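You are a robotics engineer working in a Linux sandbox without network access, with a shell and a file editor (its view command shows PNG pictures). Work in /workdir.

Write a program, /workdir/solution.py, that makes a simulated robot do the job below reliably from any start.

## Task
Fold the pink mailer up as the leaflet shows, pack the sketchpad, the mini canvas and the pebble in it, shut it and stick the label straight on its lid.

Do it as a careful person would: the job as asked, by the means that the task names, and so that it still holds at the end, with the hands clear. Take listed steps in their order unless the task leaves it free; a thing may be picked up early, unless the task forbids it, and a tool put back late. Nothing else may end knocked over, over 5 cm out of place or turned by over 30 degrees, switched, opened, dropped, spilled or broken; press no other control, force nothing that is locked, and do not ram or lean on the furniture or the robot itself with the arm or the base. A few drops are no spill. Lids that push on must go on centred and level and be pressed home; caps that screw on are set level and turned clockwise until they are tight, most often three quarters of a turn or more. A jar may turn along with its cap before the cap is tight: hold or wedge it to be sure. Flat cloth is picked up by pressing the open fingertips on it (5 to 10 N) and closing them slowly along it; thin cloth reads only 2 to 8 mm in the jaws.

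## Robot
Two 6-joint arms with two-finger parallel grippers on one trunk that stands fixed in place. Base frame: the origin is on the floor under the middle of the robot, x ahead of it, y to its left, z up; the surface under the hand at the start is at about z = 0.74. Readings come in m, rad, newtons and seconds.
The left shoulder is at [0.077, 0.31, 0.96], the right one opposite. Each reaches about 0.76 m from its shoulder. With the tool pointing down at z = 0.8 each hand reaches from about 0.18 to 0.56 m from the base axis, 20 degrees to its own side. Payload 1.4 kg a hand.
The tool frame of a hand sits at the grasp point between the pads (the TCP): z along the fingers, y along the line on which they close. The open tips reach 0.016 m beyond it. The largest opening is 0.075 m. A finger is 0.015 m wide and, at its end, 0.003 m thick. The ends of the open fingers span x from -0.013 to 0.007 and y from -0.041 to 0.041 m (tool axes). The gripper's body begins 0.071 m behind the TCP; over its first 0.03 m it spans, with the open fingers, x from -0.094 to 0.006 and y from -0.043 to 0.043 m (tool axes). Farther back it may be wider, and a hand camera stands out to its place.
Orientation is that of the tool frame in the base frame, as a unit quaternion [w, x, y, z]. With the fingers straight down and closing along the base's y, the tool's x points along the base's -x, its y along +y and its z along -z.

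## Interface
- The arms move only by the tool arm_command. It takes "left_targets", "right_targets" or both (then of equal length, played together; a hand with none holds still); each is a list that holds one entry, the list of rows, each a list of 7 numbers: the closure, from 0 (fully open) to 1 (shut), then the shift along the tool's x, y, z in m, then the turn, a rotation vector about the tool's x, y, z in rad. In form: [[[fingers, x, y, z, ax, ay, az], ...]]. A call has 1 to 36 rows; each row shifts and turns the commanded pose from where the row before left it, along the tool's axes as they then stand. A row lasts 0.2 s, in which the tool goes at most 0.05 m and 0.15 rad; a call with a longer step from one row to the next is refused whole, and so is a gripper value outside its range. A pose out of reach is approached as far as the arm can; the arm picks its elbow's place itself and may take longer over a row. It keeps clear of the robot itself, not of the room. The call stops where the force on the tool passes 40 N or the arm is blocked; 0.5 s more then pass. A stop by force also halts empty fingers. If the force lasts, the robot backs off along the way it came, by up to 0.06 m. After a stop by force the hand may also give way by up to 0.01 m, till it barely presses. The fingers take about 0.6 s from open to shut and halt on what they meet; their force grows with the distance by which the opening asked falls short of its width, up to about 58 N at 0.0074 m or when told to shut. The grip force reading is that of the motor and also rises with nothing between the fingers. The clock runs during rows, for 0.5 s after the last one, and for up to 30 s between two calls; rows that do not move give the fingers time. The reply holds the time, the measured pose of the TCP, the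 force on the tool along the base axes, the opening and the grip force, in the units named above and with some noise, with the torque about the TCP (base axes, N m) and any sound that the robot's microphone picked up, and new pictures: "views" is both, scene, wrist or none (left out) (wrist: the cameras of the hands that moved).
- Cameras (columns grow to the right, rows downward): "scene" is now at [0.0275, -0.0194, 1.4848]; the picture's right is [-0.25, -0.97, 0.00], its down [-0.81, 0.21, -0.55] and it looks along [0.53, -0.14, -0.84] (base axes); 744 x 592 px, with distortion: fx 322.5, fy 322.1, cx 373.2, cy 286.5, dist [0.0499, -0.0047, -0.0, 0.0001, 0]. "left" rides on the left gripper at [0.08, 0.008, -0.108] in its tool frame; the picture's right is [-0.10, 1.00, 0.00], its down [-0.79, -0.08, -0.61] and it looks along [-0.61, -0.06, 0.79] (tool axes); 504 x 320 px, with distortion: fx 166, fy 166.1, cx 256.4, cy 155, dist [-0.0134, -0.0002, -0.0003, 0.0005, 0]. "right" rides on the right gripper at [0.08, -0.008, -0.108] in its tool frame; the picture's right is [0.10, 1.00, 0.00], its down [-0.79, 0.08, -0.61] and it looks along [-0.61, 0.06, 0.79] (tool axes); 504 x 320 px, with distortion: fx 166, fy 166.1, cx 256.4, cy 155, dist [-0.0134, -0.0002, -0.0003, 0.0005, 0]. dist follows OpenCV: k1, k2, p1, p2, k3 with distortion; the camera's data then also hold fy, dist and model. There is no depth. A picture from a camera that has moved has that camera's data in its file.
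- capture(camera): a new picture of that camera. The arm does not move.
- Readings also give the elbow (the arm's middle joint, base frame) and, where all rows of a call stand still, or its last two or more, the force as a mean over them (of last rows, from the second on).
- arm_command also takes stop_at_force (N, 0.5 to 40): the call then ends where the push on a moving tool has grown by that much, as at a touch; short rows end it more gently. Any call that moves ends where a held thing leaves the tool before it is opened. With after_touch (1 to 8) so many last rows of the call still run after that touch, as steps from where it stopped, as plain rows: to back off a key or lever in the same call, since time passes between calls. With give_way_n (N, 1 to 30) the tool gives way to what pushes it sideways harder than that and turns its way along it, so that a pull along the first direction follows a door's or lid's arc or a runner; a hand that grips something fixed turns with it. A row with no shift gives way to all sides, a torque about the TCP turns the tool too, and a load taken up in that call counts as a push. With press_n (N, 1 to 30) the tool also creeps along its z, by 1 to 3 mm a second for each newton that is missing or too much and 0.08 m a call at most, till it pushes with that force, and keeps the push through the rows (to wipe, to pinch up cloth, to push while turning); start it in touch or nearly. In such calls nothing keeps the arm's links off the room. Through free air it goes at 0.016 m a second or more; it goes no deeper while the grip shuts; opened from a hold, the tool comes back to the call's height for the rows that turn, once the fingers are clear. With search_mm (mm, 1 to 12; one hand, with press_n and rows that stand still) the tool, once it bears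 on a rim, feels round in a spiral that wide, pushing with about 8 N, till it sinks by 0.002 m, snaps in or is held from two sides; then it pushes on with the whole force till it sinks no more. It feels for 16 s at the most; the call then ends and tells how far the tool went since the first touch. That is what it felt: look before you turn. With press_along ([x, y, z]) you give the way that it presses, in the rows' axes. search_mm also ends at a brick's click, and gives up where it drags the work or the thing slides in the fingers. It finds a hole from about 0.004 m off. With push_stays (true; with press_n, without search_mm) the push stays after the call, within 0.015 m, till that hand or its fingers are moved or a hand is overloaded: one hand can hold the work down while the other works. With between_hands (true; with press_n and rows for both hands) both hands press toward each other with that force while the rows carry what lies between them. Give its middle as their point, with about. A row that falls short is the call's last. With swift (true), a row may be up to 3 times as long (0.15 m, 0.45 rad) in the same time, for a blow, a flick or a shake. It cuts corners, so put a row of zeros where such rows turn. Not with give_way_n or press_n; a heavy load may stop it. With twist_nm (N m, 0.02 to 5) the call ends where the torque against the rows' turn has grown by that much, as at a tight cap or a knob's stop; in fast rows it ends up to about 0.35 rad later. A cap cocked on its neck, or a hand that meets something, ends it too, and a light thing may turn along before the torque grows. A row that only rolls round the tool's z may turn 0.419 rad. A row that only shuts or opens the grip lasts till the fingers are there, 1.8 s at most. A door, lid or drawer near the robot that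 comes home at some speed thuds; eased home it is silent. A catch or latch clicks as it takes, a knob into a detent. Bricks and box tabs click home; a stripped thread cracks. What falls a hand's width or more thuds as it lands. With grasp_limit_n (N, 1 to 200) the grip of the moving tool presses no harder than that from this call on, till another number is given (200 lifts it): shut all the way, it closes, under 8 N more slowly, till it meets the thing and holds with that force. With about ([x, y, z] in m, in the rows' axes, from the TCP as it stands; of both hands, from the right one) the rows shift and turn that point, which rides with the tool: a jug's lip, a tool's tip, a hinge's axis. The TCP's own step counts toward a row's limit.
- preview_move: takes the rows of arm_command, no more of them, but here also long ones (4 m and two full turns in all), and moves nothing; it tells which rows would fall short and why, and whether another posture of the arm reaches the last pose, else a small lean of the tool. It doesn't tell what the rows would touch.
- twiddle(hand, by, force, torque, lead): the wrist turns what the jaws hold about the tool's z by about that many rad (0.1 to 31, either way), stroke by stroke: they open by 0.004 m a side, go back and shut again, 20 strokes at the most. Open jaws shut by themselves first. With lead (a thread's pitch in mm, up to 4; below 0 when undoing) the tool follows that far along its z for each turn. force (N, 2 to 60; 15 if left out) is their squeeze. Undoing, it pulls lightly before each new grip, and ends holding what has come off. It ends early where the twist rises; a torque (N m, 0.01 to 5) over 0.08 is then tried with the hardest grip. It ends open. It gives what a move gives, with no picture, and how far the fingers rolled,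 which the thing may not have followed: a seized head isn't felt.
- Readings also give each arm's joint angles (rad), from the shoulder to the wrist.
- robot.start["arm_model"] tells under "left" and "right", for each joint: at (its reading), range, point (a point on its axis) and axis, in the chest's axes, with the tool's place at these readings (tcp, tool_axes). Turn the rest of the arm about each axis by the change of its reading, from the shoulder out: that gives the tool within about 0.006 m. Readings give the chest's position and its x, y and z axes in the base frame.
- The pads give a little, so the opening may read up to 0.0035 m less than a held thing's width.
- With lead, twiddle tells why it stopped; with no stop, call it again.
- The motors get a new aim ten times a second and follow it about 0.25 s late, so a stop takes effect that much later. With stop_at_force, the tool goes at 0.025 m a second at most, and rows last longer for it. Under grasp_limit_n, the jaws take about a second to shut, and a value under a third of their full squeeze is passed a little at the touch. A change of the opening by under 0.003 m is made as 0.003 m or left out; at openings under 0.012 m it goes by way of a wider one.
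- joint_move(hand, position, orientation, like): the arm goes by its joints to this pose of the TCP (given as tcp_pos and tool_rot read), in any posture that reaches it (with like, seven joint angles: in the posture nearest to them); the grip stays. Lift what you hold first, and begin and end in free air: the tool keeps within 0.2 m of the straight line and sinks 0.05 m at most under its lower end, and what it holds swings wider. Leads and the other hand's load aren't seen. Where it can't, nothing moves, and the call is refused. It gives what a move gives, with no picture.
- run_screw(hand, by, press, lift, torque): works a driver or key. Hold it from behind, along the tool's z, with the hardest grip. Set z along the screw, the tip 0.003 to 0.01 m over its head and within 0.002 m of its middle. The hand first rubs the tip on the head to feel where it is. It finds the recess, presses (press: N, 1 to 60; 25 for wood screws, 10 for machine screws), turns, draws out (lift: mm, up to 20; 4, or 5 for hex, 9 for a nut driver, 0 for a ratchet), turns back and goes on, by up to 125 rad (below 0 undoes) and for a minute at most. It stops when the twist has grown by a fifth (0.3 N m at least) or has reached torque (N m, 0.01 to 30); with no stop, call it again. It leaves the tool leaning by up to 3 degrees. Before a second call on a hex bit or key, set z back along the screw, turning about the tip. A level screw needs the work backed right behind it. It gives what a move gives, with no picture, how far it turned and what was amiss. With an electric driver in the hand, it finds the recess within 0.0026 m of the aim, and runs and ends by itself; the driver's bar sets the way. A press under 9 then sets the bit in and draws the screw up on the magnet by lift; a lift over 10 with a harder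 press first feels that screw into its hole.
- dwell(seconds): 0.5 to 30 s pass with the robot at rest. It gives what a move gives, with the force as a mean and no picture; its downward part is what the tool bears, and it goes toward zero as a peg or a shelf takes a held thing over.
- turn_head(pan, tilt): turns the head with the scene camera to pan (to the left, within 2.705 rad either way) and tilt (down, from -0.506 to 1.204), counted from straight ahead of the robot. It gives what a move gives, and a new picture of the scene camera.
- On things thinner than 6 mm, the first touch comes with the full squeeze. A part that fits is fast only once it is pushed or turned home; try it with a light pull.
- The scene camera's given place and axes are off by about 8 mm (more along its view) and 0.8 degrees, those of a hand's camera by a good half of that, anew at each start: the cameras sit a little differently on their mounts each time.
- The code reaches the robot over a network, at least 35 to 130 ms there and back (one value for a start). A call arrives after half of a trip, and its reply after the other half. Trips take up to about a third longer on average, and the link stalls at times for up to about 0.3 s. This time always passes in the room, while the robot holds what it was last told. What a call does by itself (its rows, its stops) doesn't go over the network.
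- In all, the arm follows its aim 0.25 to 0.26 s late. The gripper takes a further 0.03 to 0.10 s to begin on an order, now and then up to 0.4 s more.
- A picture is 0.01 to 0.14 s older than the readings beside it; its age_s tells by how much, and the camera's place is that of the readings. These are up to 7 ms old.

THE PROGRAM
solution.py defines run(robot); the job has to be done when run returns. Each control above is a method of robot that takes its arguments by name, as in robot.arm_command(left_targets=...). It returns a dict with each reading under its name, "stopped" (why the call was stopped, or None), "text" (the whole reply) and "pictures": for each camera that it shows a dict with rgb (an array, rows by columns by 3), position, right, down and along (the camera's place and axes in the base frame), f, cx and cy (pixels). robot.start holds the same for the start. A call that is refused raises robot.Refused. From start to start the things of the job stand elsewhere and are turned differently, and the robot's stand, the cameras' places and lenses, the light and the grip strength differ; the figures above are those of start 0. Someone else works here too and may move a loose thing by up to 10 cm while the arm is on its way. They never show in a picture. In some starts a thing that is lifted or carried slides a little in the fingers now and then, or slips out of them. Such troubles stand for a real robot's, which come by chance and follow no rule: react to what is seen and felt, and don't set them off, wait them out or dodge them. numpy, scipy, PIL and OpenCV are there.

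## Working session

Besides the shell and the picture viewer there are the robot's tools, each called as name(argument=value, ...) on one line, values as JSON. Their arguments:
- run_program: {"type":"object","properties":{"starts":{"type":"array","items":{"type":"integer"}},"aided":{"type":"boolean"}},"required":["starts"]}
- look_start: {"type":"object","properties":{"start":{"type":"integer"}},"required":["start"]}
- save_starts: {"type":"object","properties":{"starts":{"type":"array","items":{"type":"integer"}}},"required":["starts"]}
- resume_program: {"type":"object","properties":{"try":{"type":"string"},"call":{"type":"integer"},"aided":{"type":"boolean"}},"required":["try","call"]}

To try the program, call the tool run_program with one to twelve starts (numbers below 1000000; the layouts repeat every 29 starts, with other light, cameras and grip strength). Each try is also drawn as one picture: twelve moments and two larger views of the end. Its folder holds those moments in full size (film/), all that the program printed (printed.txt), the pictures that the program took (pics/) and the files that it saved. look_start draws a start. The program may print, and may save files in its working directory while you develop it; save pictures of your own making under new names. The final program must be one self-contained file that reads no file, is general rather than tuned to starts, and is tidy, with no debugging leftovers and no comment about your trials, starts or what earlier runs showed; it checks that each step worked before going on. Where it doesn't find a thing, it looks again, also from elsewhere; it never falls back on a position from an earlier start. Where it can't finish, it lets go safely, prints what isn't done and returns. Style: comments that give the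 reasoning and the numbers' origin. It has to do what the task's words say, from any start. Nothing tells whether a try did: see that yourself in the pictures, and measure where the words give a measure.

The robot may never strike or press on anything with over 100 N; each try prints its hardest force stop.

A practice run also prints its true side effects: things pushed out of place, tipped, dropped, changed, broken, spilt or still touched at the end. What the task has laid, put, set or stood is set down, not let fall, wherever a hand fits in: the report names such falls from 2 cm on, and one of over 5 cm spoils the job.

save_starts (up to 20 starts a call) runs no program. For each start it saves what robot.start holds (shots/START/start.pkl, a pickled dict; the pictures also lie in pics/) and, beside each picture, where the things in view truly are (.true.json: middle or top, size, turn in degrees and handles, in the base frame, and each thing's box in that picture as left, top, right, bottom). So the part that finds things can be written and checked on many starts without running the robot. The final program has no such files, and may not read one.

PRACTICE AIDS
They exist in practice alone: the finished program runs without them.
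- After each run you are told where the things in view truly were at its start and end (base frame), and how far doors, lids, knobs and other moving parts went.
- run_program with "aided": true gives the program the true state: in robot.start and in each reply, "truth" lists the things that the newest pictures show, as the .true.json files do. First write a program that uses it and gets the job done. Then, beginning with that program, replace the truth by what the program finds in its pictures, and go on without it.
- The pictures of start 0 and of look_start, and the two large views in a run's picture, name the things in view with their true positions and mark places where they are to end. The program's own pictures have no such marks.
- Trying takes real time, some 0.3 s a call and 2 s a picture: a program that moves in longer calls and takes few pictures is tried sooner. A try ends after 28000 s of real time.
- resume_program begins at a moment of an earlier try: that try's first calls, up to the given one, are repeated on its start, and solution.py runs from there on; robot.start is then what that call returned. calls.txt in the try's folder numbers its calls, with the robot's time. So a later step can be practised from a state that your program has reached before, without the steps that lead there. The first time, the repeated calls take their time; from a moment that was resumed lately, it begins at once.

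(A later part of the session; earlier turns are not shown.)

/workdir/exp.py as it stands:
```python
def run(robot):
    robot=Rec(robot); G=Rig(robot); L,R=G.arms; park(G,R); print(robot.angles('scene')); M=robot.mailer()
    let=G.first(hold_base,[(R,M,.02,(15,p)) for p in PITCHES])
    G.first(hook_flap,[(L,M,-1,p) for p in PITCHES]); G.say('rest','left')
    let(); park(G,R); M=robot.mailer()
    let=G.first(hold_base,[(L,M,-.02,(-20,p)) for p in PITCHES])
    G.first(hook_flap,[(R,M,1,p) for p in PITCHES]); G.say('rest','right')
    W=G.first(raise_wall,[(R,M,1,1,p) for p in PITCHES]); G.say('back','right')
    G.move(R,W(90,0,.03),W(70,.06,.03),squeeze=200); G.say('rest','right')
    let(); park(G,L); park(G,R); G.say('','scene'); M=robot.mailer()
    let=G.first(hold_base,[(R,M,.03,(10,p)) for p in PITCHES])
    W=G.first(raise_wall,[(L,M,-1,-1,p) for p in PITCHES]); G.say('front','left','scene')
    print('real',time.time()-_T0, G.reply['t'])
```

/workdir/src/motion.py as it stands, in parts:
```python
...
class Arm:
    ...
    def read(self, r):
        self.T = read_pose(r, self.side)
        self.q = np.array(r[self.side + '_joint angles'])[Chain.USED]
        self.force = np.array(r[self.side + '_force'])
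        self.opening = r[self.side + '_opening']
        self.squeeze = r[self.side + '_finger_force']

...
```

```bash
cd /workdir; ls; cat mk.sh d.sh
```

```text
__pycache__
an1.py
an2.py
an3.py
an4.py
coll.pkl
d.sh
dry.py
exp.py
gen_prev.py
log.txt
m1.png
m2.png
mk.sh
montage.py
pics
prev.pkl
prev_data.py
rec.pkl
runs
shots
solution.py
src
start0
trace.pkl
vis.py
#!/bin/bash
# build solution.py from the given parts; default: the development build
cd /workdir; if [ $# = 0 ]; then set -- src/kin.py src/motion.py src/dev.py src/fold.py exp.py; fi
cat "$@" > solution.py; python3 -m py_compile solution.py && echo built
#!/bin/bash
cd /workdir; for s in "$@"; do echo "dry $s"; python3 dry.py $s 2>&1 | grep -E "FAIL|tight|BODY|ARMS|Error|Unreach|line" | cut -c1-150| head -${N:-6}; grep LOW log.txt | cut -c1-120 | head -3; done
```

```bash
cd /workdir; cat src/kin.py src/motion.py
```

```text
import math
import numpy as np
import cv2
from scipy.spatial.transform import Rotation as Rot

def unit(v):
    v = np.asarray(v, float)
    return v / np.linalg.norm(v)

def rot(v):
    return cv2.Rodrigues(np.asarray(v, float))[0]

def rotvec(R):
    return Rot.from_matrix(R).as_rotvec()

def pose(R=None, p=(0, 0, 0)):
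    T = np.eye(4)
    if R is not None:
        T[:3, :3] = R
    T[:3, 3] = p
    return T

def inv(T):
    return pose(T[:3, :3].T, -T[:3, :3].T @ T[:3, 3])

def apply(T, P):
    return np.asarray(P, float) @ T[:3, :3].T + T[:3, 3]

def axes(z, x=None, y=None):
    z = unit(z)
    if x is not None:
        x = unit(np.asarray(x, float) - z * np.dot(x, z)); y = np.cross(z, x)
    else:
        y = unit(np.asarray(y, float) - z * np.dot(y, z)); x = np.cross(y, z)
    return np.column_stack([x, y, z])

class Chain:
    USED = [0, 1, 3, 4, 5, 6]
    def __init__(self, m, chest):
        self.at = np.array(m['at'])[self.USED]
        self.lim = np.array(m['range'])[self.USED]
        self.pt = apply(chest, np.array(m['point'])[self.USED])
        self.ax = np.array(m['axis'])[self.USED] @ chest[:3, :3].T
        self.ax /= np.linalg.norm(self.ax, axis=1)[:, None]
        A = np.array(m['tool_axes']).T
        self.T0 = chest @ pose(axes(A[:, 2], x=A[:, 0]), m['tcp'])
    def fk(self, q, full=False):
        T = np.eye(4); pts = []; axs = []
        for a, p, d in zip(self.ax, self.pt, q - self.at):
            pts.append(T[:3, :3] @ p + T[:3, 3]); axs.append(T[:3, :3] @ a)
            R = rot(a * d)
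            T = T @ pose(R, p - R @ p)
        T = T @ self.T0
        return (T, np.array(pts), np.array(axs)) if full else T
    def jac(self, q):
        T, pts, axs = self.fk(q, True)
        return T, np.vstack([np.cross(axs, T[:3, 3] - pts).T, axs.T])
    def ik(self, G, q, n=40):
        q = np.array(q, float)
        W = np.array([1, 1, 1, .2, .2, .2])
        for _ in range(n):
            T, J = self.jac(q)
            e = np.r_[G[:3, 3] - T[:3, 3], cv2.Rodrigues(G[:3, :3] @ T[:3, :3].T)[0].ravel()] * W
            if np.linalg.norm(e) < 2e-5: break
            J = J * W[:, None]
            d = J.T @ np.linalg.solve(J @ J.T + (1e-5 + .05 * e @ e) * np.eye(6), e)
            q = np.clip(q + d * min(1, .5 / np.abs(d).max()), self.lim[:, 0], self.lim[:, 1])
        return q, np.linalg.norm(e)

class Unreachable(Exception):
    pass

STIFF = np.array([80., 80., 80., 10., 10., 10.])
DEAD = np.array([.004, .011, .009, .005, .007, .006])
OPEN = 0.075
HAND = np.array([[-.044, 0, -.166], [-.044, 0, -.125], [-.044, 0, -.085], [.08, 0, -.108], [-.022, 0, -.04], [-.003, 0, 0]])
BALLS = np.array([.06, .05, .04, .063, .047, .044, .047, .05, .022, .03, .006])

def read_pose(r, side):
    w, x, y, z = r[side + '_tool_rot']
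    return pose(Rot.from_quat([x, y, z, w]).as_matrix(), r[side + '_tcp_pos'])

def between(A, B, u):
    return pose(A[:3, :3] @ rot(u * rotvec(A[:3, :3].T @ B[:3, :3])), A[:3, 3] + u * (B[:3, 3] - A[:3, 3]))

def steps(A, B, shift, turn):
    return max(1, math.ceil(np.linalg.norm(B[:3, 3] - A[:3, 3]) / shift - 1e-6),
               math.ceil(np.linalg.norm(rotvec(A[:3, :3].T @ B[:3, :3])) / turn - 1e-6))

class Way:
    """A waypoint: the pose of one point of the hand, the jaws' opening and the force wanted there."""
    def __init__(self, tip, at, grip, push=(0, 0, 0), speed=0.2, turn=0.65, wait=0):
        self.tip, self.at, self.grip = tip, np.asarray(at, float), grip
        self.push, self.speed, self.turn, self.wait = np.asarray(push, float), speed, turn, wait

    @property
    def tcp(self):
        return self.tip @ pose(p=-self.at)

def way(F, tip, cam, lean=(0, 0), finger=None, gap=OPEN, grip=None, push=(0, 0, 0), **pace):
    lx, ly = np.radians(lean)
    R = rot([0, lx, 0]) @ rot([-ly, 0, 0]) @ axes([0, 0, -1], x=cam)
    side = 0 if finger is None else np.sign(R[:, 1] @ finger)
    return Way(F @ pose(R, tip), [-.003, side * gap / 2, .016], gap if grip is None else grip,
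               F[:3, :3] @ np.asarray(push, float), **pace)

class Arm:
    def __init__(self, side, start):
        self.side = side
        self.chain = Chain(start['arm_model'][side], pose(np.array(start['chest axes']).T, start['chest position']))
        self.read(start)
        self.rebase(self.T, self.q, self.opening)

    def read(self, r):
        self.T = read_pose(r, self.side)
        self.q = np.array(r[self.side + '_joint angles'])[Chain.USED]
        self.force = np.array(r[self.side + '_force'])
        self.opening = r[self.side + '_opening']
        self.squeeze = r[self.side + '_finger_force']

    def rebase(self, T, q, grip):
        self.cmd, self.q_aim, self.lead = T.copy(), q.copy(), np.zeros(6)
        self.aim = Way(T @ pose(p=[-.003, 0, .016]), [-.003, 0, .016], grip)

    def solve(self, T, q):
        q, miss = self.chain.ik(T, q)
        if miss > 5e-4:
            raise Unreachable('%s hand: %s' % (self.side, np.round(T[:3, 3], 3)))
        return q

    def posture(self, T):
        """Joint angles for T with the elbow up and the wrist unflipped."""
        q = self.chain.at
        for u in (.33, .67):
            q, _ = self.chain.ik(between(self.chain.T0, T, u), q, 6)
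        return self.solve(T, q)

    def balls(self, q):
        """Centres of the balls (radii BALLS) that stand for forearm, wrist, gripper and camera."""
        T, p, _ = self.chain.fk(q, True)
        return np.vstack([p[2], (2 * p[2] + p[3]) / 3, (p[2] + 2 * p[3]) / 3, p[3], p[4], apply(T, HAND)])

    def body_gap(self, q):
        P = self.balls(q)[3:]
        P[:, 1] = -abs(P[:, 1])
        shelf = np.linalg.norm(np.maximum(0, np.maximum([-1, -.461, .847] - P, P - [.201, .461, .86])), axis=1)
        return (shelf - [.063, .047, .044, .047, .009, -.002, .018, -.01]).min()

    def give(self, q, at, push):
        """How far the joints yield (rad) when the tool point at pushes with push."""
        T, J = self.chain.jac(q)
        return (np.cross(J[3:].T, T[:3, :3] @ at) + J[:3].T) @ push / STIFF

    def check(self, w, q, other):
        q = self.solve(w.tcp, q)
        qc = q + self.give(q, w.at, w.push)
        if min((qc - self.chain.lim[:, 0]).min(), (self.chain.lim[:, 1] - qc).min()) < .04:
            raise Unreachable('joint limit')
        if self.body_gap(qc) < .008:
            raise Unreachable('trunk')
        apart = np.linalg.norm(self.balls(q)[:, None] - other.balls(other.q_aim)[None], axis=2)
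        if (apart - BALLS[:, None] - BALLS).min() < .005:
            raise Unreachable('other arm')
        return q

    def plan(self, ways):
        """-> list of (opening, commanded pose), and the state at the end."""
        out, q, lead, last, A, grip = [], self.q_aim, self.lead, self.cmd, self.aim, self.aim.grip
        for B in ways:
            start = A.tcp @ pose(p=B.at) if A.at[1] * B.at[1] <= 0 else A.tip
            at0 = B.at if A.at[1] * B.at[1] <= 0 else A.at
            n = max(steps(start, B.tip, B.speed * .2, B.turn * .2), math.ceil(abs(B.grip - A.grip) / .03),
                    math.ceil(np.linalg.norm(B.push - A.push) / 8))
            for u in np.arange(1, n + 1) / n:
                T = between(start, B.tip, u) @ pose(p=-(at0 + u * (B.at - at0)))
                q1 = self.solve(T, q)
                lead = np.clip(lead + 3 * (q1 - q), -DEAD, DEAD)
                q = q1
                give = self.give(q, A.at + u * (B.at - A.at), A.push + u * (B.push - A.push))
                qc = np.clip(q + lead + give, self.chain.lim[:, 0] + .01, self.chain.lim[:, 1] - .01)
                C = self.chain.fk(qc) @ inv(self.chain.fk(q)) @ T
                g = A.grip + u * (B.grip - A.grip)
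                if u == 1 or min(abs(g - grip), abs(g - B.grip)) >= .004:
                    grip = g
                m = steps(last, C, .048, .145)
                out += [(grip, between(last, C, (k + 1) / m)) for k in range(m)]
                last = C
            out += [out[-1]] * B.wait
            A = B
        return out, (A, q, lead)

class Rig:
    def __init__(self, robot):
        self.robot = robot
        self.reply = robot.start
        self.rehearsing = False
        self.left, self.right = Arm('left', robot.start), Arm('right', robot.start)
        self.arms = (self.left, self.right)

    def note(self, r):
        self.reply = r
        for a in self.arms:
            a.read(r)
        return r

    def play(self, plans, squeeze=None):
        n = max(len(p[0]) for p in plans.values())
        for i in range(0, n, 36):
            kw = {'grasp_limit_n': squeeze} if squeeze else {}
            for a, (seq, _) in plans.items():
                rows = []
                for k in range(i, min(n, i + 36)):
                    g, C = seq[min(k, len(seq) - 1)]
                    D = inv(a.cmd) @ C
                    rows.append([float(np.clip(1 - g / OPEN, 0, 1))] + D[:3, 3].tolist() + rotvec(D[:3, :3]).tolist())
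                    a.cmd = C
                kw[a.side + '_targets'] = [rows]
            r = self.note(self.robot.arm_command(**kw))
            if r['stopped'] or 'out of reach' in r['text']:
                for a in plans:
                    a.rebase(a.T, a.q, plans[a][1][0].grip); trace(self, a)
                if 'left the tool' in (r['stopped'] or ''):
                    print('SLIP'); return r
                raise Unreachable(r['stopped'] or r['text'][r['text'].index('out of reach'):][:160])
        for a, (_, state) in plans.items():
            a.aim, a.q_aim, a.lead = state
            trace(self, a)
        return r

    def other(self, arm):
        return self.left if arm is self.right else self.right

    def feasible(self, step, *args):
        """Goes through a step without moving, and tells whether all its waypoints are within reach."""
        saved = [(a.q_aim, a.opening) for a in self.arms], self.rehearsing
        self.rehearsing = True
        try:
            step(self, *args)
            return True
        except Unreachable as e:
            self.why = str(e)
            return False
        finally:
            for a, state in zip(self.arms, saved[0]):
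                a.q_aim, a.opening = state
            self.rehearsing = saved[1]

    def first(self, step, options):
        """Carries a step out with the first of the argument lists that is within reach."""
        for args in options:
            if self.feasible(step, *args):
                if not self.rehearsing: print(step.__name__, [a.side if isinstance(a, Arm) else a for a in args if not isinstance(a, np.ndarray)])
                return step(self, *args)
        raise Unreachable(step.__name__ + ': ' + self.why)

    def move(self, arm, *ways, squeeze=None):
        if self.rehearsing:
            for w in ways:
                arm.q_aim, arm.opening = arm.check(w, arm.q_aim, self.other(arm)), 2 * abs(w.at[1])
            return
        return self.play({arm: arm.plan(ways)}, squeeze)

    def jump(self, arm, W):
        T = W.tcp
        if self.rehearsing:
            arm.q_aim = arm.check(W, arm.posture(T), self.other(arm))
            return
        x, y, z, w = Rot.from_matrix(T[:3, :3]).as_quat()
        q = arm.posture(T)
        self.note(self.robot.joint_move(hand=arm.side, position=T[:3, 3].tolist(), orientation=[w, x, y, z],
                                        like=np.insert(q, 2, 0).tolist()))
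        arm.rebase(T, q, arm.aim.grip)
        trace(self, arm)
```

```bash
cd /workdir; cat src/dev.py src/fold.py exp.py dry.py
```

```text
import pickle
_LOG=open('log.txt','w')
def print(*a):
    _LOG.write(' '.join(str(x) for x in a)+'\n'); _LOG.flush()
import time
_T0=time.time()
def f3(v, k=1000): return '[' + ' '.join('%.0f' % (k * x) for x in v) + ']'
_TR=open('trace.pkl','wb')
BULK=np.array([[x,y,z] for x in (-.094,.006) for y in (-.043,.043) for z in (-.071,-.101)]+[[x,y,z] for x in (.06,.1) for y in (-.025,.025) for z in (-.09,-.125)])
def trace(rig,a):
    o=rig.left if a is rig.right else rig.right; aim=a.aim.tcp
    pickle.dump(dict(side=a.side,t=rig.reply['t'],cmd=a.cmd,aim=aim,T=a.T,q=a.q,qa=a.q_aim,F=a.force,M=rig.reply[a.side+'_moment'],push=a.aim.push,lead=a.lead),_TR); _TR.flush()
    low=apply(aim,BULK)[:,2].min(); tip=apply(a.T,a.aim.at); M=rig.robot.mailer() if 'pink mailer' in rig.robot.tr else np.eye(4); R=M[:3,:3].T
    snd=[l for l in rig.reply['text'].split('\n') if not l.startswith(('t:','left_','right_','chest','head','left joints','right joints'))]
    print(' .%d'%rig.robot.n,a.side[0],f3(apply(inv(M),tip)),'e',f3(R@(tip-a.aim.tip[:3,3])),f3(R@rotvec(a.T[:3,:3]@aim[:3,:3].T),57.3),'F',f3(R@a.force,1),'g%.1f/%.0f'%(a.opening*1000,a.squeeze),'LOW %.3f'%low if low<.748 else '',' '.join(snd)[:150])
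class Rec:
    """Logs every call and reply (without pixels)."""
    def __init__(S,robot):
        S._r=robot; S.start=robot.start; S.Refused=robot.Refused; S._f=open('rec.pkl','wb'); S.tr={}; S.n=0; S._log('start',{},robot.start)
        S.fake=type(robot).__name__=='Fake'
    def _log(S,n,k,r):
        d={a:b for a,b in r.items() if a!='pictures'}
        d['pictures']={c:{a:b for a,b in p.items() if a!='rgb'} for c,p in r.get('pictures',{}).items()}
        for t in r.get('truth') or []: S.tr[t['name']]=t
        pickle.dump((n,k,d),S._f); S._f.flush()
    def __getattr__(S,n):
        f=getattr(S._r,n)
        def g(**k):
            r=f(**k); S.n+=1; S._log(n,k,r); return r
        return g
    def mailer(S):
        m=S.tr['pink mailer']; return pose(rot([0,0,math.radians(m['yaw'])]),[m['centre'][0],m['centre'][1],0.74])
    def angles(S,*cams):
        o={}
        for c in cams or ('scene',):
            for t in S.capture(camera=c).get('truth',[]):
                if 'now' in t: o[''.join(w[0] for w in t['name'][12:].split()).upper()]=round(t['now'])
                if t['name']=='pink mailer': o['m']='%s/%s/%s'%(f3(t['centre']),t['yaw'],t['tilt'])
        return ' '.join('%s=%s'%kv for kv in sorted(o.items()) if kv[1]!=0)
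DOWN = axes([0,0,-1], x=[-1,0,0])

def _say(G,txt,*cams):
    if not G.rehearsing: print(txt,G.robot.angles(*cams))
Rig.say=_say
def park(G,A):
    s=1 if A is G.left else -1
    G.jump(A,way(np.eye(4),[.3,s*.42,.93],(-1,0,0)))

FRONT = (0, -1, 0)
DOWNWARD = lambda f: (0, 0, -f)

def sin(a): return math.sin(math.radians(a))
def cos(a): return math.cos(math.radians(a))
def polar(r, a):
    return np.array([r * cos(a), r * sin(a)])

def choose_straddle(G, M, s, x, y):
    for pitch in (0, -5, 5, -10, 10, -15, -20, -25, -30):
        for A in (G.right, G.left) if s > 0 else (G.left, G.right):
            W = straddler(M, s, x, y, pitch)
            if A.reaches([W(0, 0, OPEN, .075), W(0, -5, OPEN), W(0, 30, .06), W(0, 62, .06)]):
                print('straddle', A.side, pitch)
                return A, W
    raise Unreachable('flap')

def straddler(M, s, x, y, pitch=0):
    """Waypoints for a hand astride the crease at (s*x, y): the inner fingertip u beyond it, leaning inwards by a."""
    def W(u, a, gap, z=0, press=0, share=1, **k):
        w = way(M, [s * (x + u), y, .003 + .003 * sin(max(a, 0)) + .008 * abs(sin(pitch)) * cos(a) + z], FRONT, (-s * a, pitch), (-s, 0, 0), gap, push=DOWNWARD(press), **k)
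        shift = np.array([0, (share - 1) * w.at[1], 0])
        w.tip, w.at = w.tip @ pose(p=shift), w.at + shift
        return w
    return W

def first_stroke(G, A, W, L, lean=58):
    b = -(OPEN - L) / 2 - .001
    G.move(A, W(b, -4, OPEN, .015), W(b, -4, OPEN, speed=.04), W(b, -4, OPEN, press=16, share=.01))
    G.move(A, W(-.004, -4, L + .004, grip=L - .001, press=18, share=.4, speed=.03, wait=2), squeeze=200)
    G.move(A, W(-.003, -3, L + .002, grip=0, press=20, wait=2), squeeze=10)
    o = A.opening
    G.move(A, W(-.003, 8, o, grip=0, press=20, turn=.25), W(-.003, lean, o - .004, grip=0, press=15, turn=.5))
    return unhand(G, A, W, lean)

def unhand(G, A, W, lean):
    held = A.opening
    G.move(A, W(-.004, lean - 5, OPEN, press=10), W(-.004, 15, OPEN, press=4), W(-.009, 0, OPEN, .008))
    return held

def ratchet(G, A, W, L, robot, lean=58):
    first_stroke(G, A, W, L, lean); print('stroke', robot.angles(A.side))
    for k in range(4):
        G.move(A, W(-.009, 0, OPEN, speed=.04), W(-.009, 0, OPEN, press=20),
               W(-.009, 0, .056 if k == 0 else .008, grip=0, press=20, speed=.03, wait=3), squeeze=9)
        o = A.opening
        if o < .02:
            return True
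        G.move(A, W(-.008, 0, o, grip=0, press=20), W(-.006, lean, o - .006, grip=0, press=16, turn=.55))
        unhand(G, A, W, lean)
    return False

def overbend(G, A, W, a, robot):
    G.move(A, W(-.003, 0, .003, grip=0, press=12), W(-.003, a, .003, grip=0, press=16, turn=.5, wait=1), squeeze=200)
    G.move(A, W(-.003, a / 2, .012, press=8), W(-.004, -5, .014, press=3), W(-.012, -5, .05, .006), W(-.012, -5, .05, .075))

PITCHES = (0, -8, 8, -16, -24, -32, -40)

def hold_base(G, A, M, x, lean, press=16):
    W = lambda z, **k: way(M, [x, 0, .004 + z], FRONT, lean, gap=0, **k)
    G.jump(A, W(.10))
    G.move(A, W(.015), W(0, speed=.04), W(0, push=DOWNWARD(press)))
    return lambda: G.move(A, W(.005), W(.10))

def hook_flap(G, A, M, s, pitch, top=108):
    def W(u, z, lean, **k):
        return way(M, [s * (.0931 + u), 0, z + .008 * abs(sin(pitch))], FRONT, (s * lean, pitch), (s, 0, 0), .035, **k)
    G.jump(A, W(.15, .06, 40))
    path = [W(.15, .015, 40), W(.145, .008, 40, speed=.05), W(.11, .008, 40, speed=.06)]
    for a in np.linspace(12, top, 9):
        u, z = polar(.108, a)
        path.append(W(u, z + .0015, 40 - a / 8, push=2 * np.array([-s * sin(a), 0, cos(a)]), speed=.1))
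    G.move(A, *path)
    G.say('hook', A.side)
    G.move(A, W(.02, .115, 25, speed=.1), W(.06, .13, 30))

def on_wall(t, w, y, z):
    """(Y, Z) of an ear's point, y from its wall and z up it, with that wall (t: -1 front, 1 back) raised by w."""
    return t * (.059 + z * cos(w) - y * sin(w)), .0015 + z * sin(w) + y * cos(w)

def raise_wall(G, A, M, s, t, pitch, top=92):
    def W(w, up=0, gap=0, **k):
        Y, Z = on_wall(t, w, .035, .035)
        return way(M, [s * .092, Y, Z + up], FRONT, (0, pitch + t * 25 * (.5 - w / 90)), gap=gap, **k)
    G.jump(A, W(0, .05))
    G.move(A, W(0, .04, .04), W(0, 0, .04, speed=.08), W(0, wait=1), squeeze=25)
    G.move(A, *[W(w, push=3 * np.array([0, -t * sin(w + 45), cos(w + 45)]), speed=.06) for w in np.linspace(10, top, 7)])
    return W
def run(robot):
    robot=Rec(robot); G=Rig(robot); L,R=G.arms; park(G,R); print(robot.angles('scene')); M=robot.mailer()
    let=G.first(hold_base,[(R,M,.02,(15,p)) for p in PITCHES])
    G.first(hook_flap,[(L,M,-1,p) for p in PITCHES]); G.say('rest','left')
    let(); park(G,R); M=robot.mailer()
    let=G.first(hold_base,[(L,M,-.02,(-20,p)) for p in PITCHES])
    G.first(hook_flap,[(R,M,1,p) for p in PITCHES]); G.say('rest','right')
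    W=G.first(raise_wall,[(R,M,1,1,p) for p in PITCHES]); G.say('back','right')
    G.move(R,W(90,0,.03),W(70,.06,.03),squeeze=200); G.say('rest','right')
    let(); park(G,L); park(G,R); G.say('','scene'); M=robot.mailer()
    let=G.first(hold_base,[(R,M,.03,(10,p)) for p in PITCHES])
    W=G.first(raise_wall,[(L,M,-1,-1,p) for p in PITCHES]); G.say('front','left','scene')
    print('real',time.time()-_T0, G.reply['t'])
"""Kinematics-only stand-in for the robot: checks reach of a program offline."""
import sys, pickle, json, numpy as np
exec(open('src/kin.py').read())
def truth(i):
    t={}
    for c in ['scene','left','right']:
        for x in json.load(open(f'shots/{i}/pics/000_{c}.true.json'))['things']: t[x['name']]=x
    return list(t.values())
RAD=np.array([.05,.05,.06,.05,.04,.063,.044,.047,.047,.05,.022,.03,.006])
RADB=np.array([.063,.044,.047,.047,.009,-.002,.018,-.01])
def spheres(ch,q):
    T,p,a=ch.fk(q,True); sh,el,wr,yw=p[1],p[2],p[3],p[4]
    return np.array([sh+(el-sh)*u for u in (.3,.6)]+[el]+[el+(wr-el)*u for u in (.33,.66)]+[wr,apply(T,[-.044,0,-.166]),yw]+list(apply(T,[[-.044,0,-.125],[-.044,0,-.085],[.08,0,-.108],[-.022,0,-.04],[-.003,0,0]])))
def arm_gap(ch,q):
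    A,B=spheres(ch['left'],q['left']),spheres(ch['right'],q['right'])
    return (np.linalg.norm(A[:,None]-B[None],axis=2)-RAD[:,None]-RAD[None]).min()
def body_gap(ch,q):
    P=spheres(ch,q)[5:]; P[:,1]=-abs(P[:,1]); lo=np.array([-1,-.461,.847]); hi=np.array([.201,.461,.86])
    d1=np.linalg.norm(np.maximum(0,np.maximum(lo-P,P-hi)),axis=1)
    d2=np.hypot(np.maximum(0,np.hypot(P[:,0]-.06,P[:,1]+.3)-.086),np.maximum(0,np.maximum(.88-P[:,2],P[:,2]-.938)))
    return (np.minimum(np.minimum(d1,d2),np.hypot(P[:,0],P[:,1])-.08)-RADB).min()
class Fake:
    class Refused(Exception): pass
    def __init__(S,i,verbose=True):
        S.start=pickle.load(open(f'shots/{i}/start.pkl','rb')); S.start['truth']=truth(i); r=S.start
        chest = pose(np.array(r['chest axes']).T, r['chest position'])
        S.ch={s:Chain(r['arm_model'][s],chest) for s in ('left','right')}
        S.q={s:S.ch[s].at.copy() for s in S.ch}; S.T={s:S.ch[s].fk(S.q[s]) for s in S.ch}
        S.n=0; S.v=verbose; S.g={'left':0,'right':0}
    def reply(S,stopped=None):
        r=dict(S.start); r['stopped']=stopped; r['text']=''; r['t']=S.n
        for s in S.ch:
            x,y,z,w=Rot.from_matrix(S.T[s][:3,:3]).as_quat()
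            r[s+'_tcp_pos']=S.T[s][:3,3].tolist(); r[s+'_tool_rot']=[w,x,y,z]
            r[s+'_joint angles']=np.insert(S.q[s],2,0).tolist()
        return r
    def arm_command(S,left_targets=None,right_targets=None,stop_at_force=None,**k):
        S.n+=1; stopped=None
        for s,rows in (('left',left_targets),('right',right_targets)):
            if not rows: continue
            worst=0; margin=9; cb=ca=9
            for row in rows[0]:
                S.T[s]=S.T[s]@pose(rot(row[4:]),row[1:4])
                S.q[s],e=S.ch[s].ik(S.T[s],S.q[s]); worst=max(worst,e)
                m=np.minimum(S.q[s]-S.ch[s].lim[:,0],S.ch[s].lim[:,1]-S.q[s]); margin=min(margin,m.min())
                o=0.0375*(1-row[0])
                if stop_at_force and apply(S.T[s],[[0,o,.016],[0,-o,.016]])[:,2].min()<0.741: stopped='force'; break
                cb=min(cb,body_gap(S.ch[s],S.q[s])); ca=min(ca,arm_gap(S.ch,S.q))
            _,pts,_=S.ch[s].fk(S.q[s],True)
            if S.v: sys.stdout.write('%d %s tcp %s q %s wrist %s %s\n'%(S.n,s[0],np.round(S.T[s][:3,3],3),np.round(S.q[s],2),np.round(pts[3],2),'FAIL %.3f'%worst if worst>1e-3 else ('tight' if margin<.1 else '')+(' BODY %.3f'%cb if cb<.015 else '')+(' ARMS %.3f'%ca if ca<.015 else '')))
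        return S.reply(stopped)
    def joint_move(S,hand,position,orientation,like=None):
        w,x,y,z=orientation; S.T[hand]=pose(Rot.from_quat([x,y,z,w]).as_matrix(),position); S.q[hand]=S.ch[hand].ik(S.T[hand],np.array(like)[Chain.USED])[0]; S.n+=1
        return S.reply()
    def capture(S,**k): return S.reply()
    def dwell(S,**k): return S.reply()
    def turn_head(S,**k): return S.reply()
    def preview_move(S,**k): return S.reply()
if __name__=='__main__':
    g={}; exec(open('solution.py').read(),g); g['run'](Fake(int(sys.argv[1])))
```

View /workdir/start0/pics/000_scene.png

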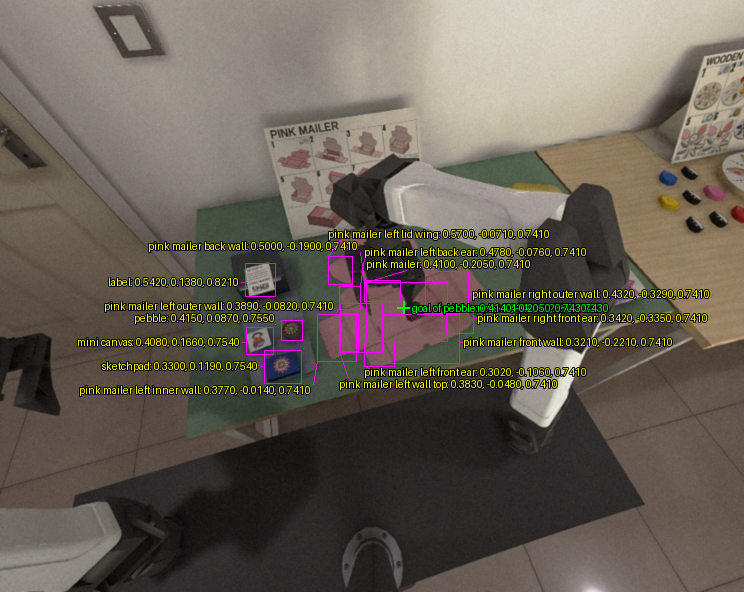

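```bash
cd /workdir; ls runs | tail -8; ls runs/027_start7; cut -c1-130 runs/027_start7/log.txt | tail -12; tail -3 runs/027_start7/calls.txt; cat runs/027_start7/printed.txt | tail; nproc; free -g | head -2; python3 -c "import mujoco" 
```

```text
024_start0
025_start0
026_start0
026_start5
026_start7
027_start0
027_start13
027_start7
calls.txt
film
film.png
log.txt
pics
printed.txt
rec.pkl
solution.py
trace.pkl
 .95 r [-83 -84 81] e [-1 1 3] [0 -0 -0] F [0 0 -0] g50.0/0  
EAR False LBE=79 LFE=78 RBE=78 RFE=78 m=[426 -139 742]/-70.0/0
straddle right 0
 .97 r [-198 1 82] e [3 1 4] [0 -0 0] F [1 -2 -1] g50.0/0  
 .98 r [-193 0 1] e [-0 0 1] [0 0 -0] F [2 0 18] g74.7/0  
 .99 r [-180 0 1] e [-2 0 -0] [0 1 -0] F [-0 -1 19] g62.9/10  
 .100 r [-161 0 2] e [-2 1 -1] [0 1 -1] F [0 -1 19] g62.9/9  
 .101 r [-163 1 2] e [-1 1 -3] [-0 -0 -1] F [-2 0 15] g56.0/5  
 .102 r [-156 -1 12] e [1 -0 1] [0 0 0] F [1 -2 1] g75.0/0  
 .103 r [-157 -0 77] e [1 1 -1] [-0 -1 0] F [-0 -1 0] g75.0/0  
INNER LBE=80 LFE=78 LIW=20 RFE=78 m=[428 -142 742]/-70.0/0
real 498.9037389755249 238.5
102 237.5 s arm_command
103 238.5 s arm_command
104 238.6 s capture
2
               total        used        free      shared  buff/cache   available
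Mem:               3           0           3           0           0           3
```

```bash
cd /workdir; python3 - <<'E'
import re
s=open('src/fold.py').read()
s=s.replace("PITCHES = (0, -8, 8, -16, -24, -32, -40)","PITCHES = (0, -8, 8, -16, 16, -24, 24, -32, -40)")
open('src/fold.py','w').write(s)
s=open('dry.py').read()
if 'MAILER' not in s:
    s=s.replace("    return list(t.values())\n","""    import os
    if os.environ.get('MAILER'):
        x,y,a=map(float,os.environ['MAILER'].split(',')); t['pink mailer']['centre'][:2]=[x,y]; t['pink mailer']['yaw']=a
    return list(t.values())
""")
    open('dry.py','w').write(s)
E
./mk.sh; MAILER=.428,-.142,-70 ./d.sh 7; grep -v '^ \.' log.txt | cut -c1-100
```

```text
built
dry 7
25 l tcp [ 0.389 -0.056  0.779] q [0.69 1.3  0.6  1.34 1.41 1.04] wrist [ 0.46 -0.04  1.01]  ARMS 0.010
m=[428 -142 741]/-70.0/0
hold_base ['right', 0.02, (15, 0)]
hook_flap ['left', -1, 0]
hook m=[428 -142 741]/-70.0/0
rest m=[428 -142 741]/-70.0/0
hold_base ['left', -0.02, (-20, 0)]
hook_flap ['right', 1, -24]
hook m=[428 -142 741]/-70.0/0
rest m=[428 -142 741]/-70.0/0
raise_wall ['right', 1, 1, -24]
back m=[428 -142 741]/-70.0/0
rest m=[428 -142 741]/-70.0/0
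 m=[428 -142 741]/-70.0/0
hold_base ['right', 0.03, (10, 0)]
raise_wall ['left', -1, -1, 0]
front m=[428 -142 741]/-70.0/0
real 0.7427971363067627 25
```

resume_program(try="027_start7", call=104, aided=true)

```text
start 7: the program ran to its end; ended at 293 s after 35 calls; force stops 0; side effects: mailer is still touched; mailer left front ear is still touched; picture: runs/028_start7/film.png
truly, at the start (base frame, m): pink mailer middle [0.429, -0.146, 0.741], turned -77.0 degrees; sketchpad middle [0.447, 0.382, 0.754], turned -40.0 degrees; pink mailer inside top [0.433, -0.145, 0.743], turned -77.0 degrees; mini canvas middle [0.537, 0.363, 0.754], turned -124.0 degrees; pebble middle [0.487, 0.3, 0.755], turned 52.0 degrees; label middle [0.614, 0.251, 0.821], turned -128.0 degrees; pink mailer left front ear middle [0.316, -0.053, 0.741], turned to -0.0 degrees (shut 90.0, open 0.0); pink mailer left wall top middle [0.394, 0.01, 0.741], turned to 0.0 degrees (shut 90.0, open 0.0); pink mailer left inner wall middle [0.386, 0.043, 0.741], turned to 0.0 degrees (shut 90.0, open 0.0); pink mailer left outer wall middle [0.401, -0.024, 0.741], turned to -0.0 degrees (shut 90.0, open 0.0); pink mailer front wall middle [0.341, -0.166, 0.741], turned to 0.0 degrees (shut 90.0, open 0.0); pink mailer left back ear middle [0.49, -0.013, 0.741], turned to 0.0 degrees (shut 90.0, open 0.0); pink mailer back wall middle [0.518, -0.126, 0.741], turned to -0.0 degrees (shut 90.0, open 0.0); pink mailer right front ear middle [0.368, -0.279, 0.741], turned to -0.0 degrees (shut 90.0, open 0.0); pink mailer left lid wing middle [0.581, -0.003, 0.741], turned to 0.0 degrees (shut 90.0, open 0.0); pink mailer right outer wall middle [0.457, -0.268, 0.741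], turned to -0.0 degrees (shut 90.0, open 0.0)
truly, at the end (base frame, m): pink mailer middle [0.419, -0.142, 0.741], turned -85.0 degrees; sketchpad middle [0.447, 0.382, 0.754], turned -40.0 degrees; pink mailer inside top [0.423, -0.142, 0.743], turned -85.0 degrees; mini canvas middle [0.537, 0.363, 0.754], turned -124.0 degrees; pebble middle [0.487, 0.3, 0.755], turned 52.0 degrees; label middle [0.614, 0.251, 0.821], turned -128.0 degrees; pink mailer left front ear middle [0.342, -0.059, 0.78], turned to 89.7 degrees (shut 90.0, open 0.0); pink mailer left outer wall middle [0.408, -0.026, 0.763], turned to 42.1 degrees (shut 90.0, open 0.0); pink mailer left wall top middle [0.406, 0.0, 0.786], turned to 1.2 degrees (shut 90.0, open 0.0); pink mailer right outer wall middle [0.429, -0.258, 0.764], turned to 44.2 degrees (shut 90.0, open 0.0); pink mailer front wall middle [0.335, -0.15, 0.759], turned to 34.3 degrees (shut 90.0, open 0.0); pink mailer right front ear middle [0.358, -0.244, 0.78], turned to 78.4 degrees (shut 90.0, open 0.0); pink mailer left inner wall middle [0.405, 0.015, 0.816], turned to 21.1 degrees (shut 90.0, open 0.0); pink mailer back wall middle [0.509, -0.134, 0.745], turned to 6.8 degrees (shut 90.0, open 0.0); pink mailer right back ear middle [0.513, -0.229, 0.771], turned to 79.7 degrees (shut 90.0, open 0.0); pink mailer right wall top middle [0.432, -0.283, 0.788], turned to 1.2 degrees (shut 90.0, open 0.0)
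truly, parts that move: pink mailer left front ear turns from 90 (shut) to 0 (open) degrees: -0 at the start, -0 to 144.2 on the way, 89.7 at the end; pink mailer left wall top turns from 90 (shut) to 0 (open) degrees: 0 at the start, -0.3 to 7.2 on the way, 1.2 at the end; pink mailer left inner wall turns from 90 (shut) to 0 (open) degrees: 0 at the start, -0.1 to 47.8 on the way, 21.1 at the end; pink mailer left outer wall turns from 90 (shut) to 0 (open) degrees: -0 at the start, -0.2 to 94.7 on the way, 42.1 at the end; pink mailer front wall turns from 90 (shut) to 0 (open) degrees: 0 at the start, -0.8 to 34.3 on the way, 34.3 at the end; pink mailer left back ear turns from 90 (shut) to 0 (open) degrees: 0 at the start, 0 to 146.8 on the way, 72.5 at the end; pink mailer back wall turns from 90 (shut) to 0 (open) degrees: -0 at the start, -0.2 to 29.2 on the way, 6.8 at the end; pink mailer right front ear turns from 90 (shut) to 0 (open) degrees: -0 at the start, -0 to 144.6 on the way, 78.4 at the end
```

```bash
cd /workdir; cut -c1-120 runs/028_start7/log.txt; ls runs/028_start7/pics runs/028_start7/film
```

```text
 .1 r [221 -213 189] e [3 2 -1] [-0 -1 -0] F [-0 1 0] g75.0/0  
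LFE=78 RBE=78 RFE=78 RIW=17 m=[428 -142 742]/-70.0/0
hold_base ['right', 0.02, (15, 0)]
 .3 r [18 0 105] e [-2 0 1] [0 -0 1] F [-0 -3 -0] g75.0/0  
 .4 r [25 -0 7] e [4 0 3] [0 -2 1] F [2 1 19] g46.0/0  
hook_flap ['left', -1, 0]
 .5 l [-226 5 75] e [2 5 4] [1 -0 0] F [0 0 1] g75.0/0  
 .6 l [-48 -1 109] e [8 -0 4] [0 -2 -0] F [-3 -0 1] g35.0/0  
hook LBE=79 LIW=33 LOW=95 LWT=7 RBE=78 RFE=78 m=[427 -138 741]/-70.0/0
 .8 l [-150 -0 129] e [-1 -0 -1] [-0 0 -0] F [2 1 0] g35.0/0  
rest LIW=21 LOW=44 LWT=1 RBE=78 RFE=78 RIW=17 m=[427 -138 741]/-70.0/0
 .10 r [28 0 103] e [3 0 -1] [-0 -1 -0] F [1 0 -1] g0.0/13  
 .11 r [225 -212 189] e [2 3 -1] [0 -0 0] F [1 1 0] g0.0/13  
hold_base ['left', -0.02, (-20, 0)]
 .12 l [-19 1 109] e [1 1 5] [0 -1 -0] F [-3 -1 -0] g35.0/0  
 .13 l [-24 -1 2] e [-4 -1 -2] [-0 1 -0] F [0 -0 18] g0.0/43  
hook_flap ['right', 1, -24]
 .14 r [231 -2 76] e [2 -2 1] [-1 -0 -0] F [-1 -1 -1] g0.0/13  
 .15 r [53 -2 107] e [-7 -2 -1] [-0 1 1] F [0 0 0] g34.8/1  
hook LBE=79 LFE=77 LIW=21 LOW=44 LWT=1 RIW=29 ROW=97 RWT=6 m=[426 -137 741]/-70.0/0
 .17 r [153 -1 132] e [0 -1 -1] [-0 -0 -0] F [-2 -1 -0] g34.8/0  
rest LBE=79 LFE=77 LIW=21 LOW=44 LWT=1 RIW=19 ROW=46 RWT=1 m=[426 -137 741]/-70.0/0
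raise_wall ['right', 1, 1, -24]
 .19 r [91 96 92] e [-1 2 5] [1 -0 1] F [0 1 1] g34.8/0  
 .20 r [90 91 32] e [-2 -3 -4] [-0 0 -1] F [0 -2 0] g2.5/24  
 .21 r [90 72 41] e [5 14 6] [3 1 -4] F [0 5 1] g4.4/28  
back BW=29 LBE=72 LOW=42 LWT=1 RBE=88 RIW=19 ROW=45 RWT=1 m=[406 -144 741]/-79.0/0
 .23 r [82 73 107] e [-0 -0 1] [0 -0 -0] F [-0 0 -2] g30.4/0  
rest BW=6 LBE=72 LFE=77 LOW=42 LWT=1 RBE=80 RIW=19 ROW=45 RWT=1 m=[406 -144 741]/-79.0/0
 .25 l [-21 15 106] e [2 -2 2] [-0 -0 -0] F [-1 -1 -0] g0.0/43  
 .26 l [-574 5 189] e [0 2 -1] [-0 -0 0] F [0 2 0] g0.0/44  
 .27 r [249 -158 186] e [-2 -1 -4] [-0 0 -0] F [-0 -1 -1] g30.4/0  
 LFE=77 RBE=80 RFE=78 RIW=19 ROW=45 RWT=1 m=[407 -144 746]/-79.0/4
hold_base ['right', 0.03, (10, 0)]
 .29 r [29 -0 107] e [-1 -0 3] [1 -0 0] F [-1 -0 -1] g30.4/0  
 .30 r [31 -1 1] e [1 -3 -3] [-0 -1 0] F [-0 -0 17] g0.0/38  
raise_wall ['left', -1, -1, 0]
 .31 l [-92 -95 90] e [1 -2 4] [-0 -1 -0] F [0 -0 -1] g0.0/43  
 .32 l [-81 -96 35] e [11 -3 -2] [-1 -2 -1] F [1 1 -0] g2.5/24  
 .33 l [-71 -58 52] e [16 -17 17] [-2 -5 -5] F [-15 -12 19] g3.0/28  
front BW=7 FW=34 LFE=90 LIW=21 LOW=42 LWT=1 RBE=80 RFE=78 ROW=44 RWT=1 m=[419 -142 741]/-85.0/0
real 468.3765687942505 293.2
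runs/028_start7/film:
00_0s.png
01_18s.png
02_42s.png
03_60s.png
04_78s.png
05_101s.png
06_119s.png
07_155s.png
08_182s.png
09_216s.png
10_267s.png
11_293s.png

runs/028_start7/pics:
136_right.json
136_right.png
138_scene.json
138_scene.png
143_left.json
143_left.png
145_left.json
145_left.png
153_right.json
153_right.png
156_right.json
156_right.png
160_right.json
160_right.png
162_right.json
162_right.png
166_scene.json
166_scene.png
172_left.json
172_left.png
173_scene.json
173_scene.png
```

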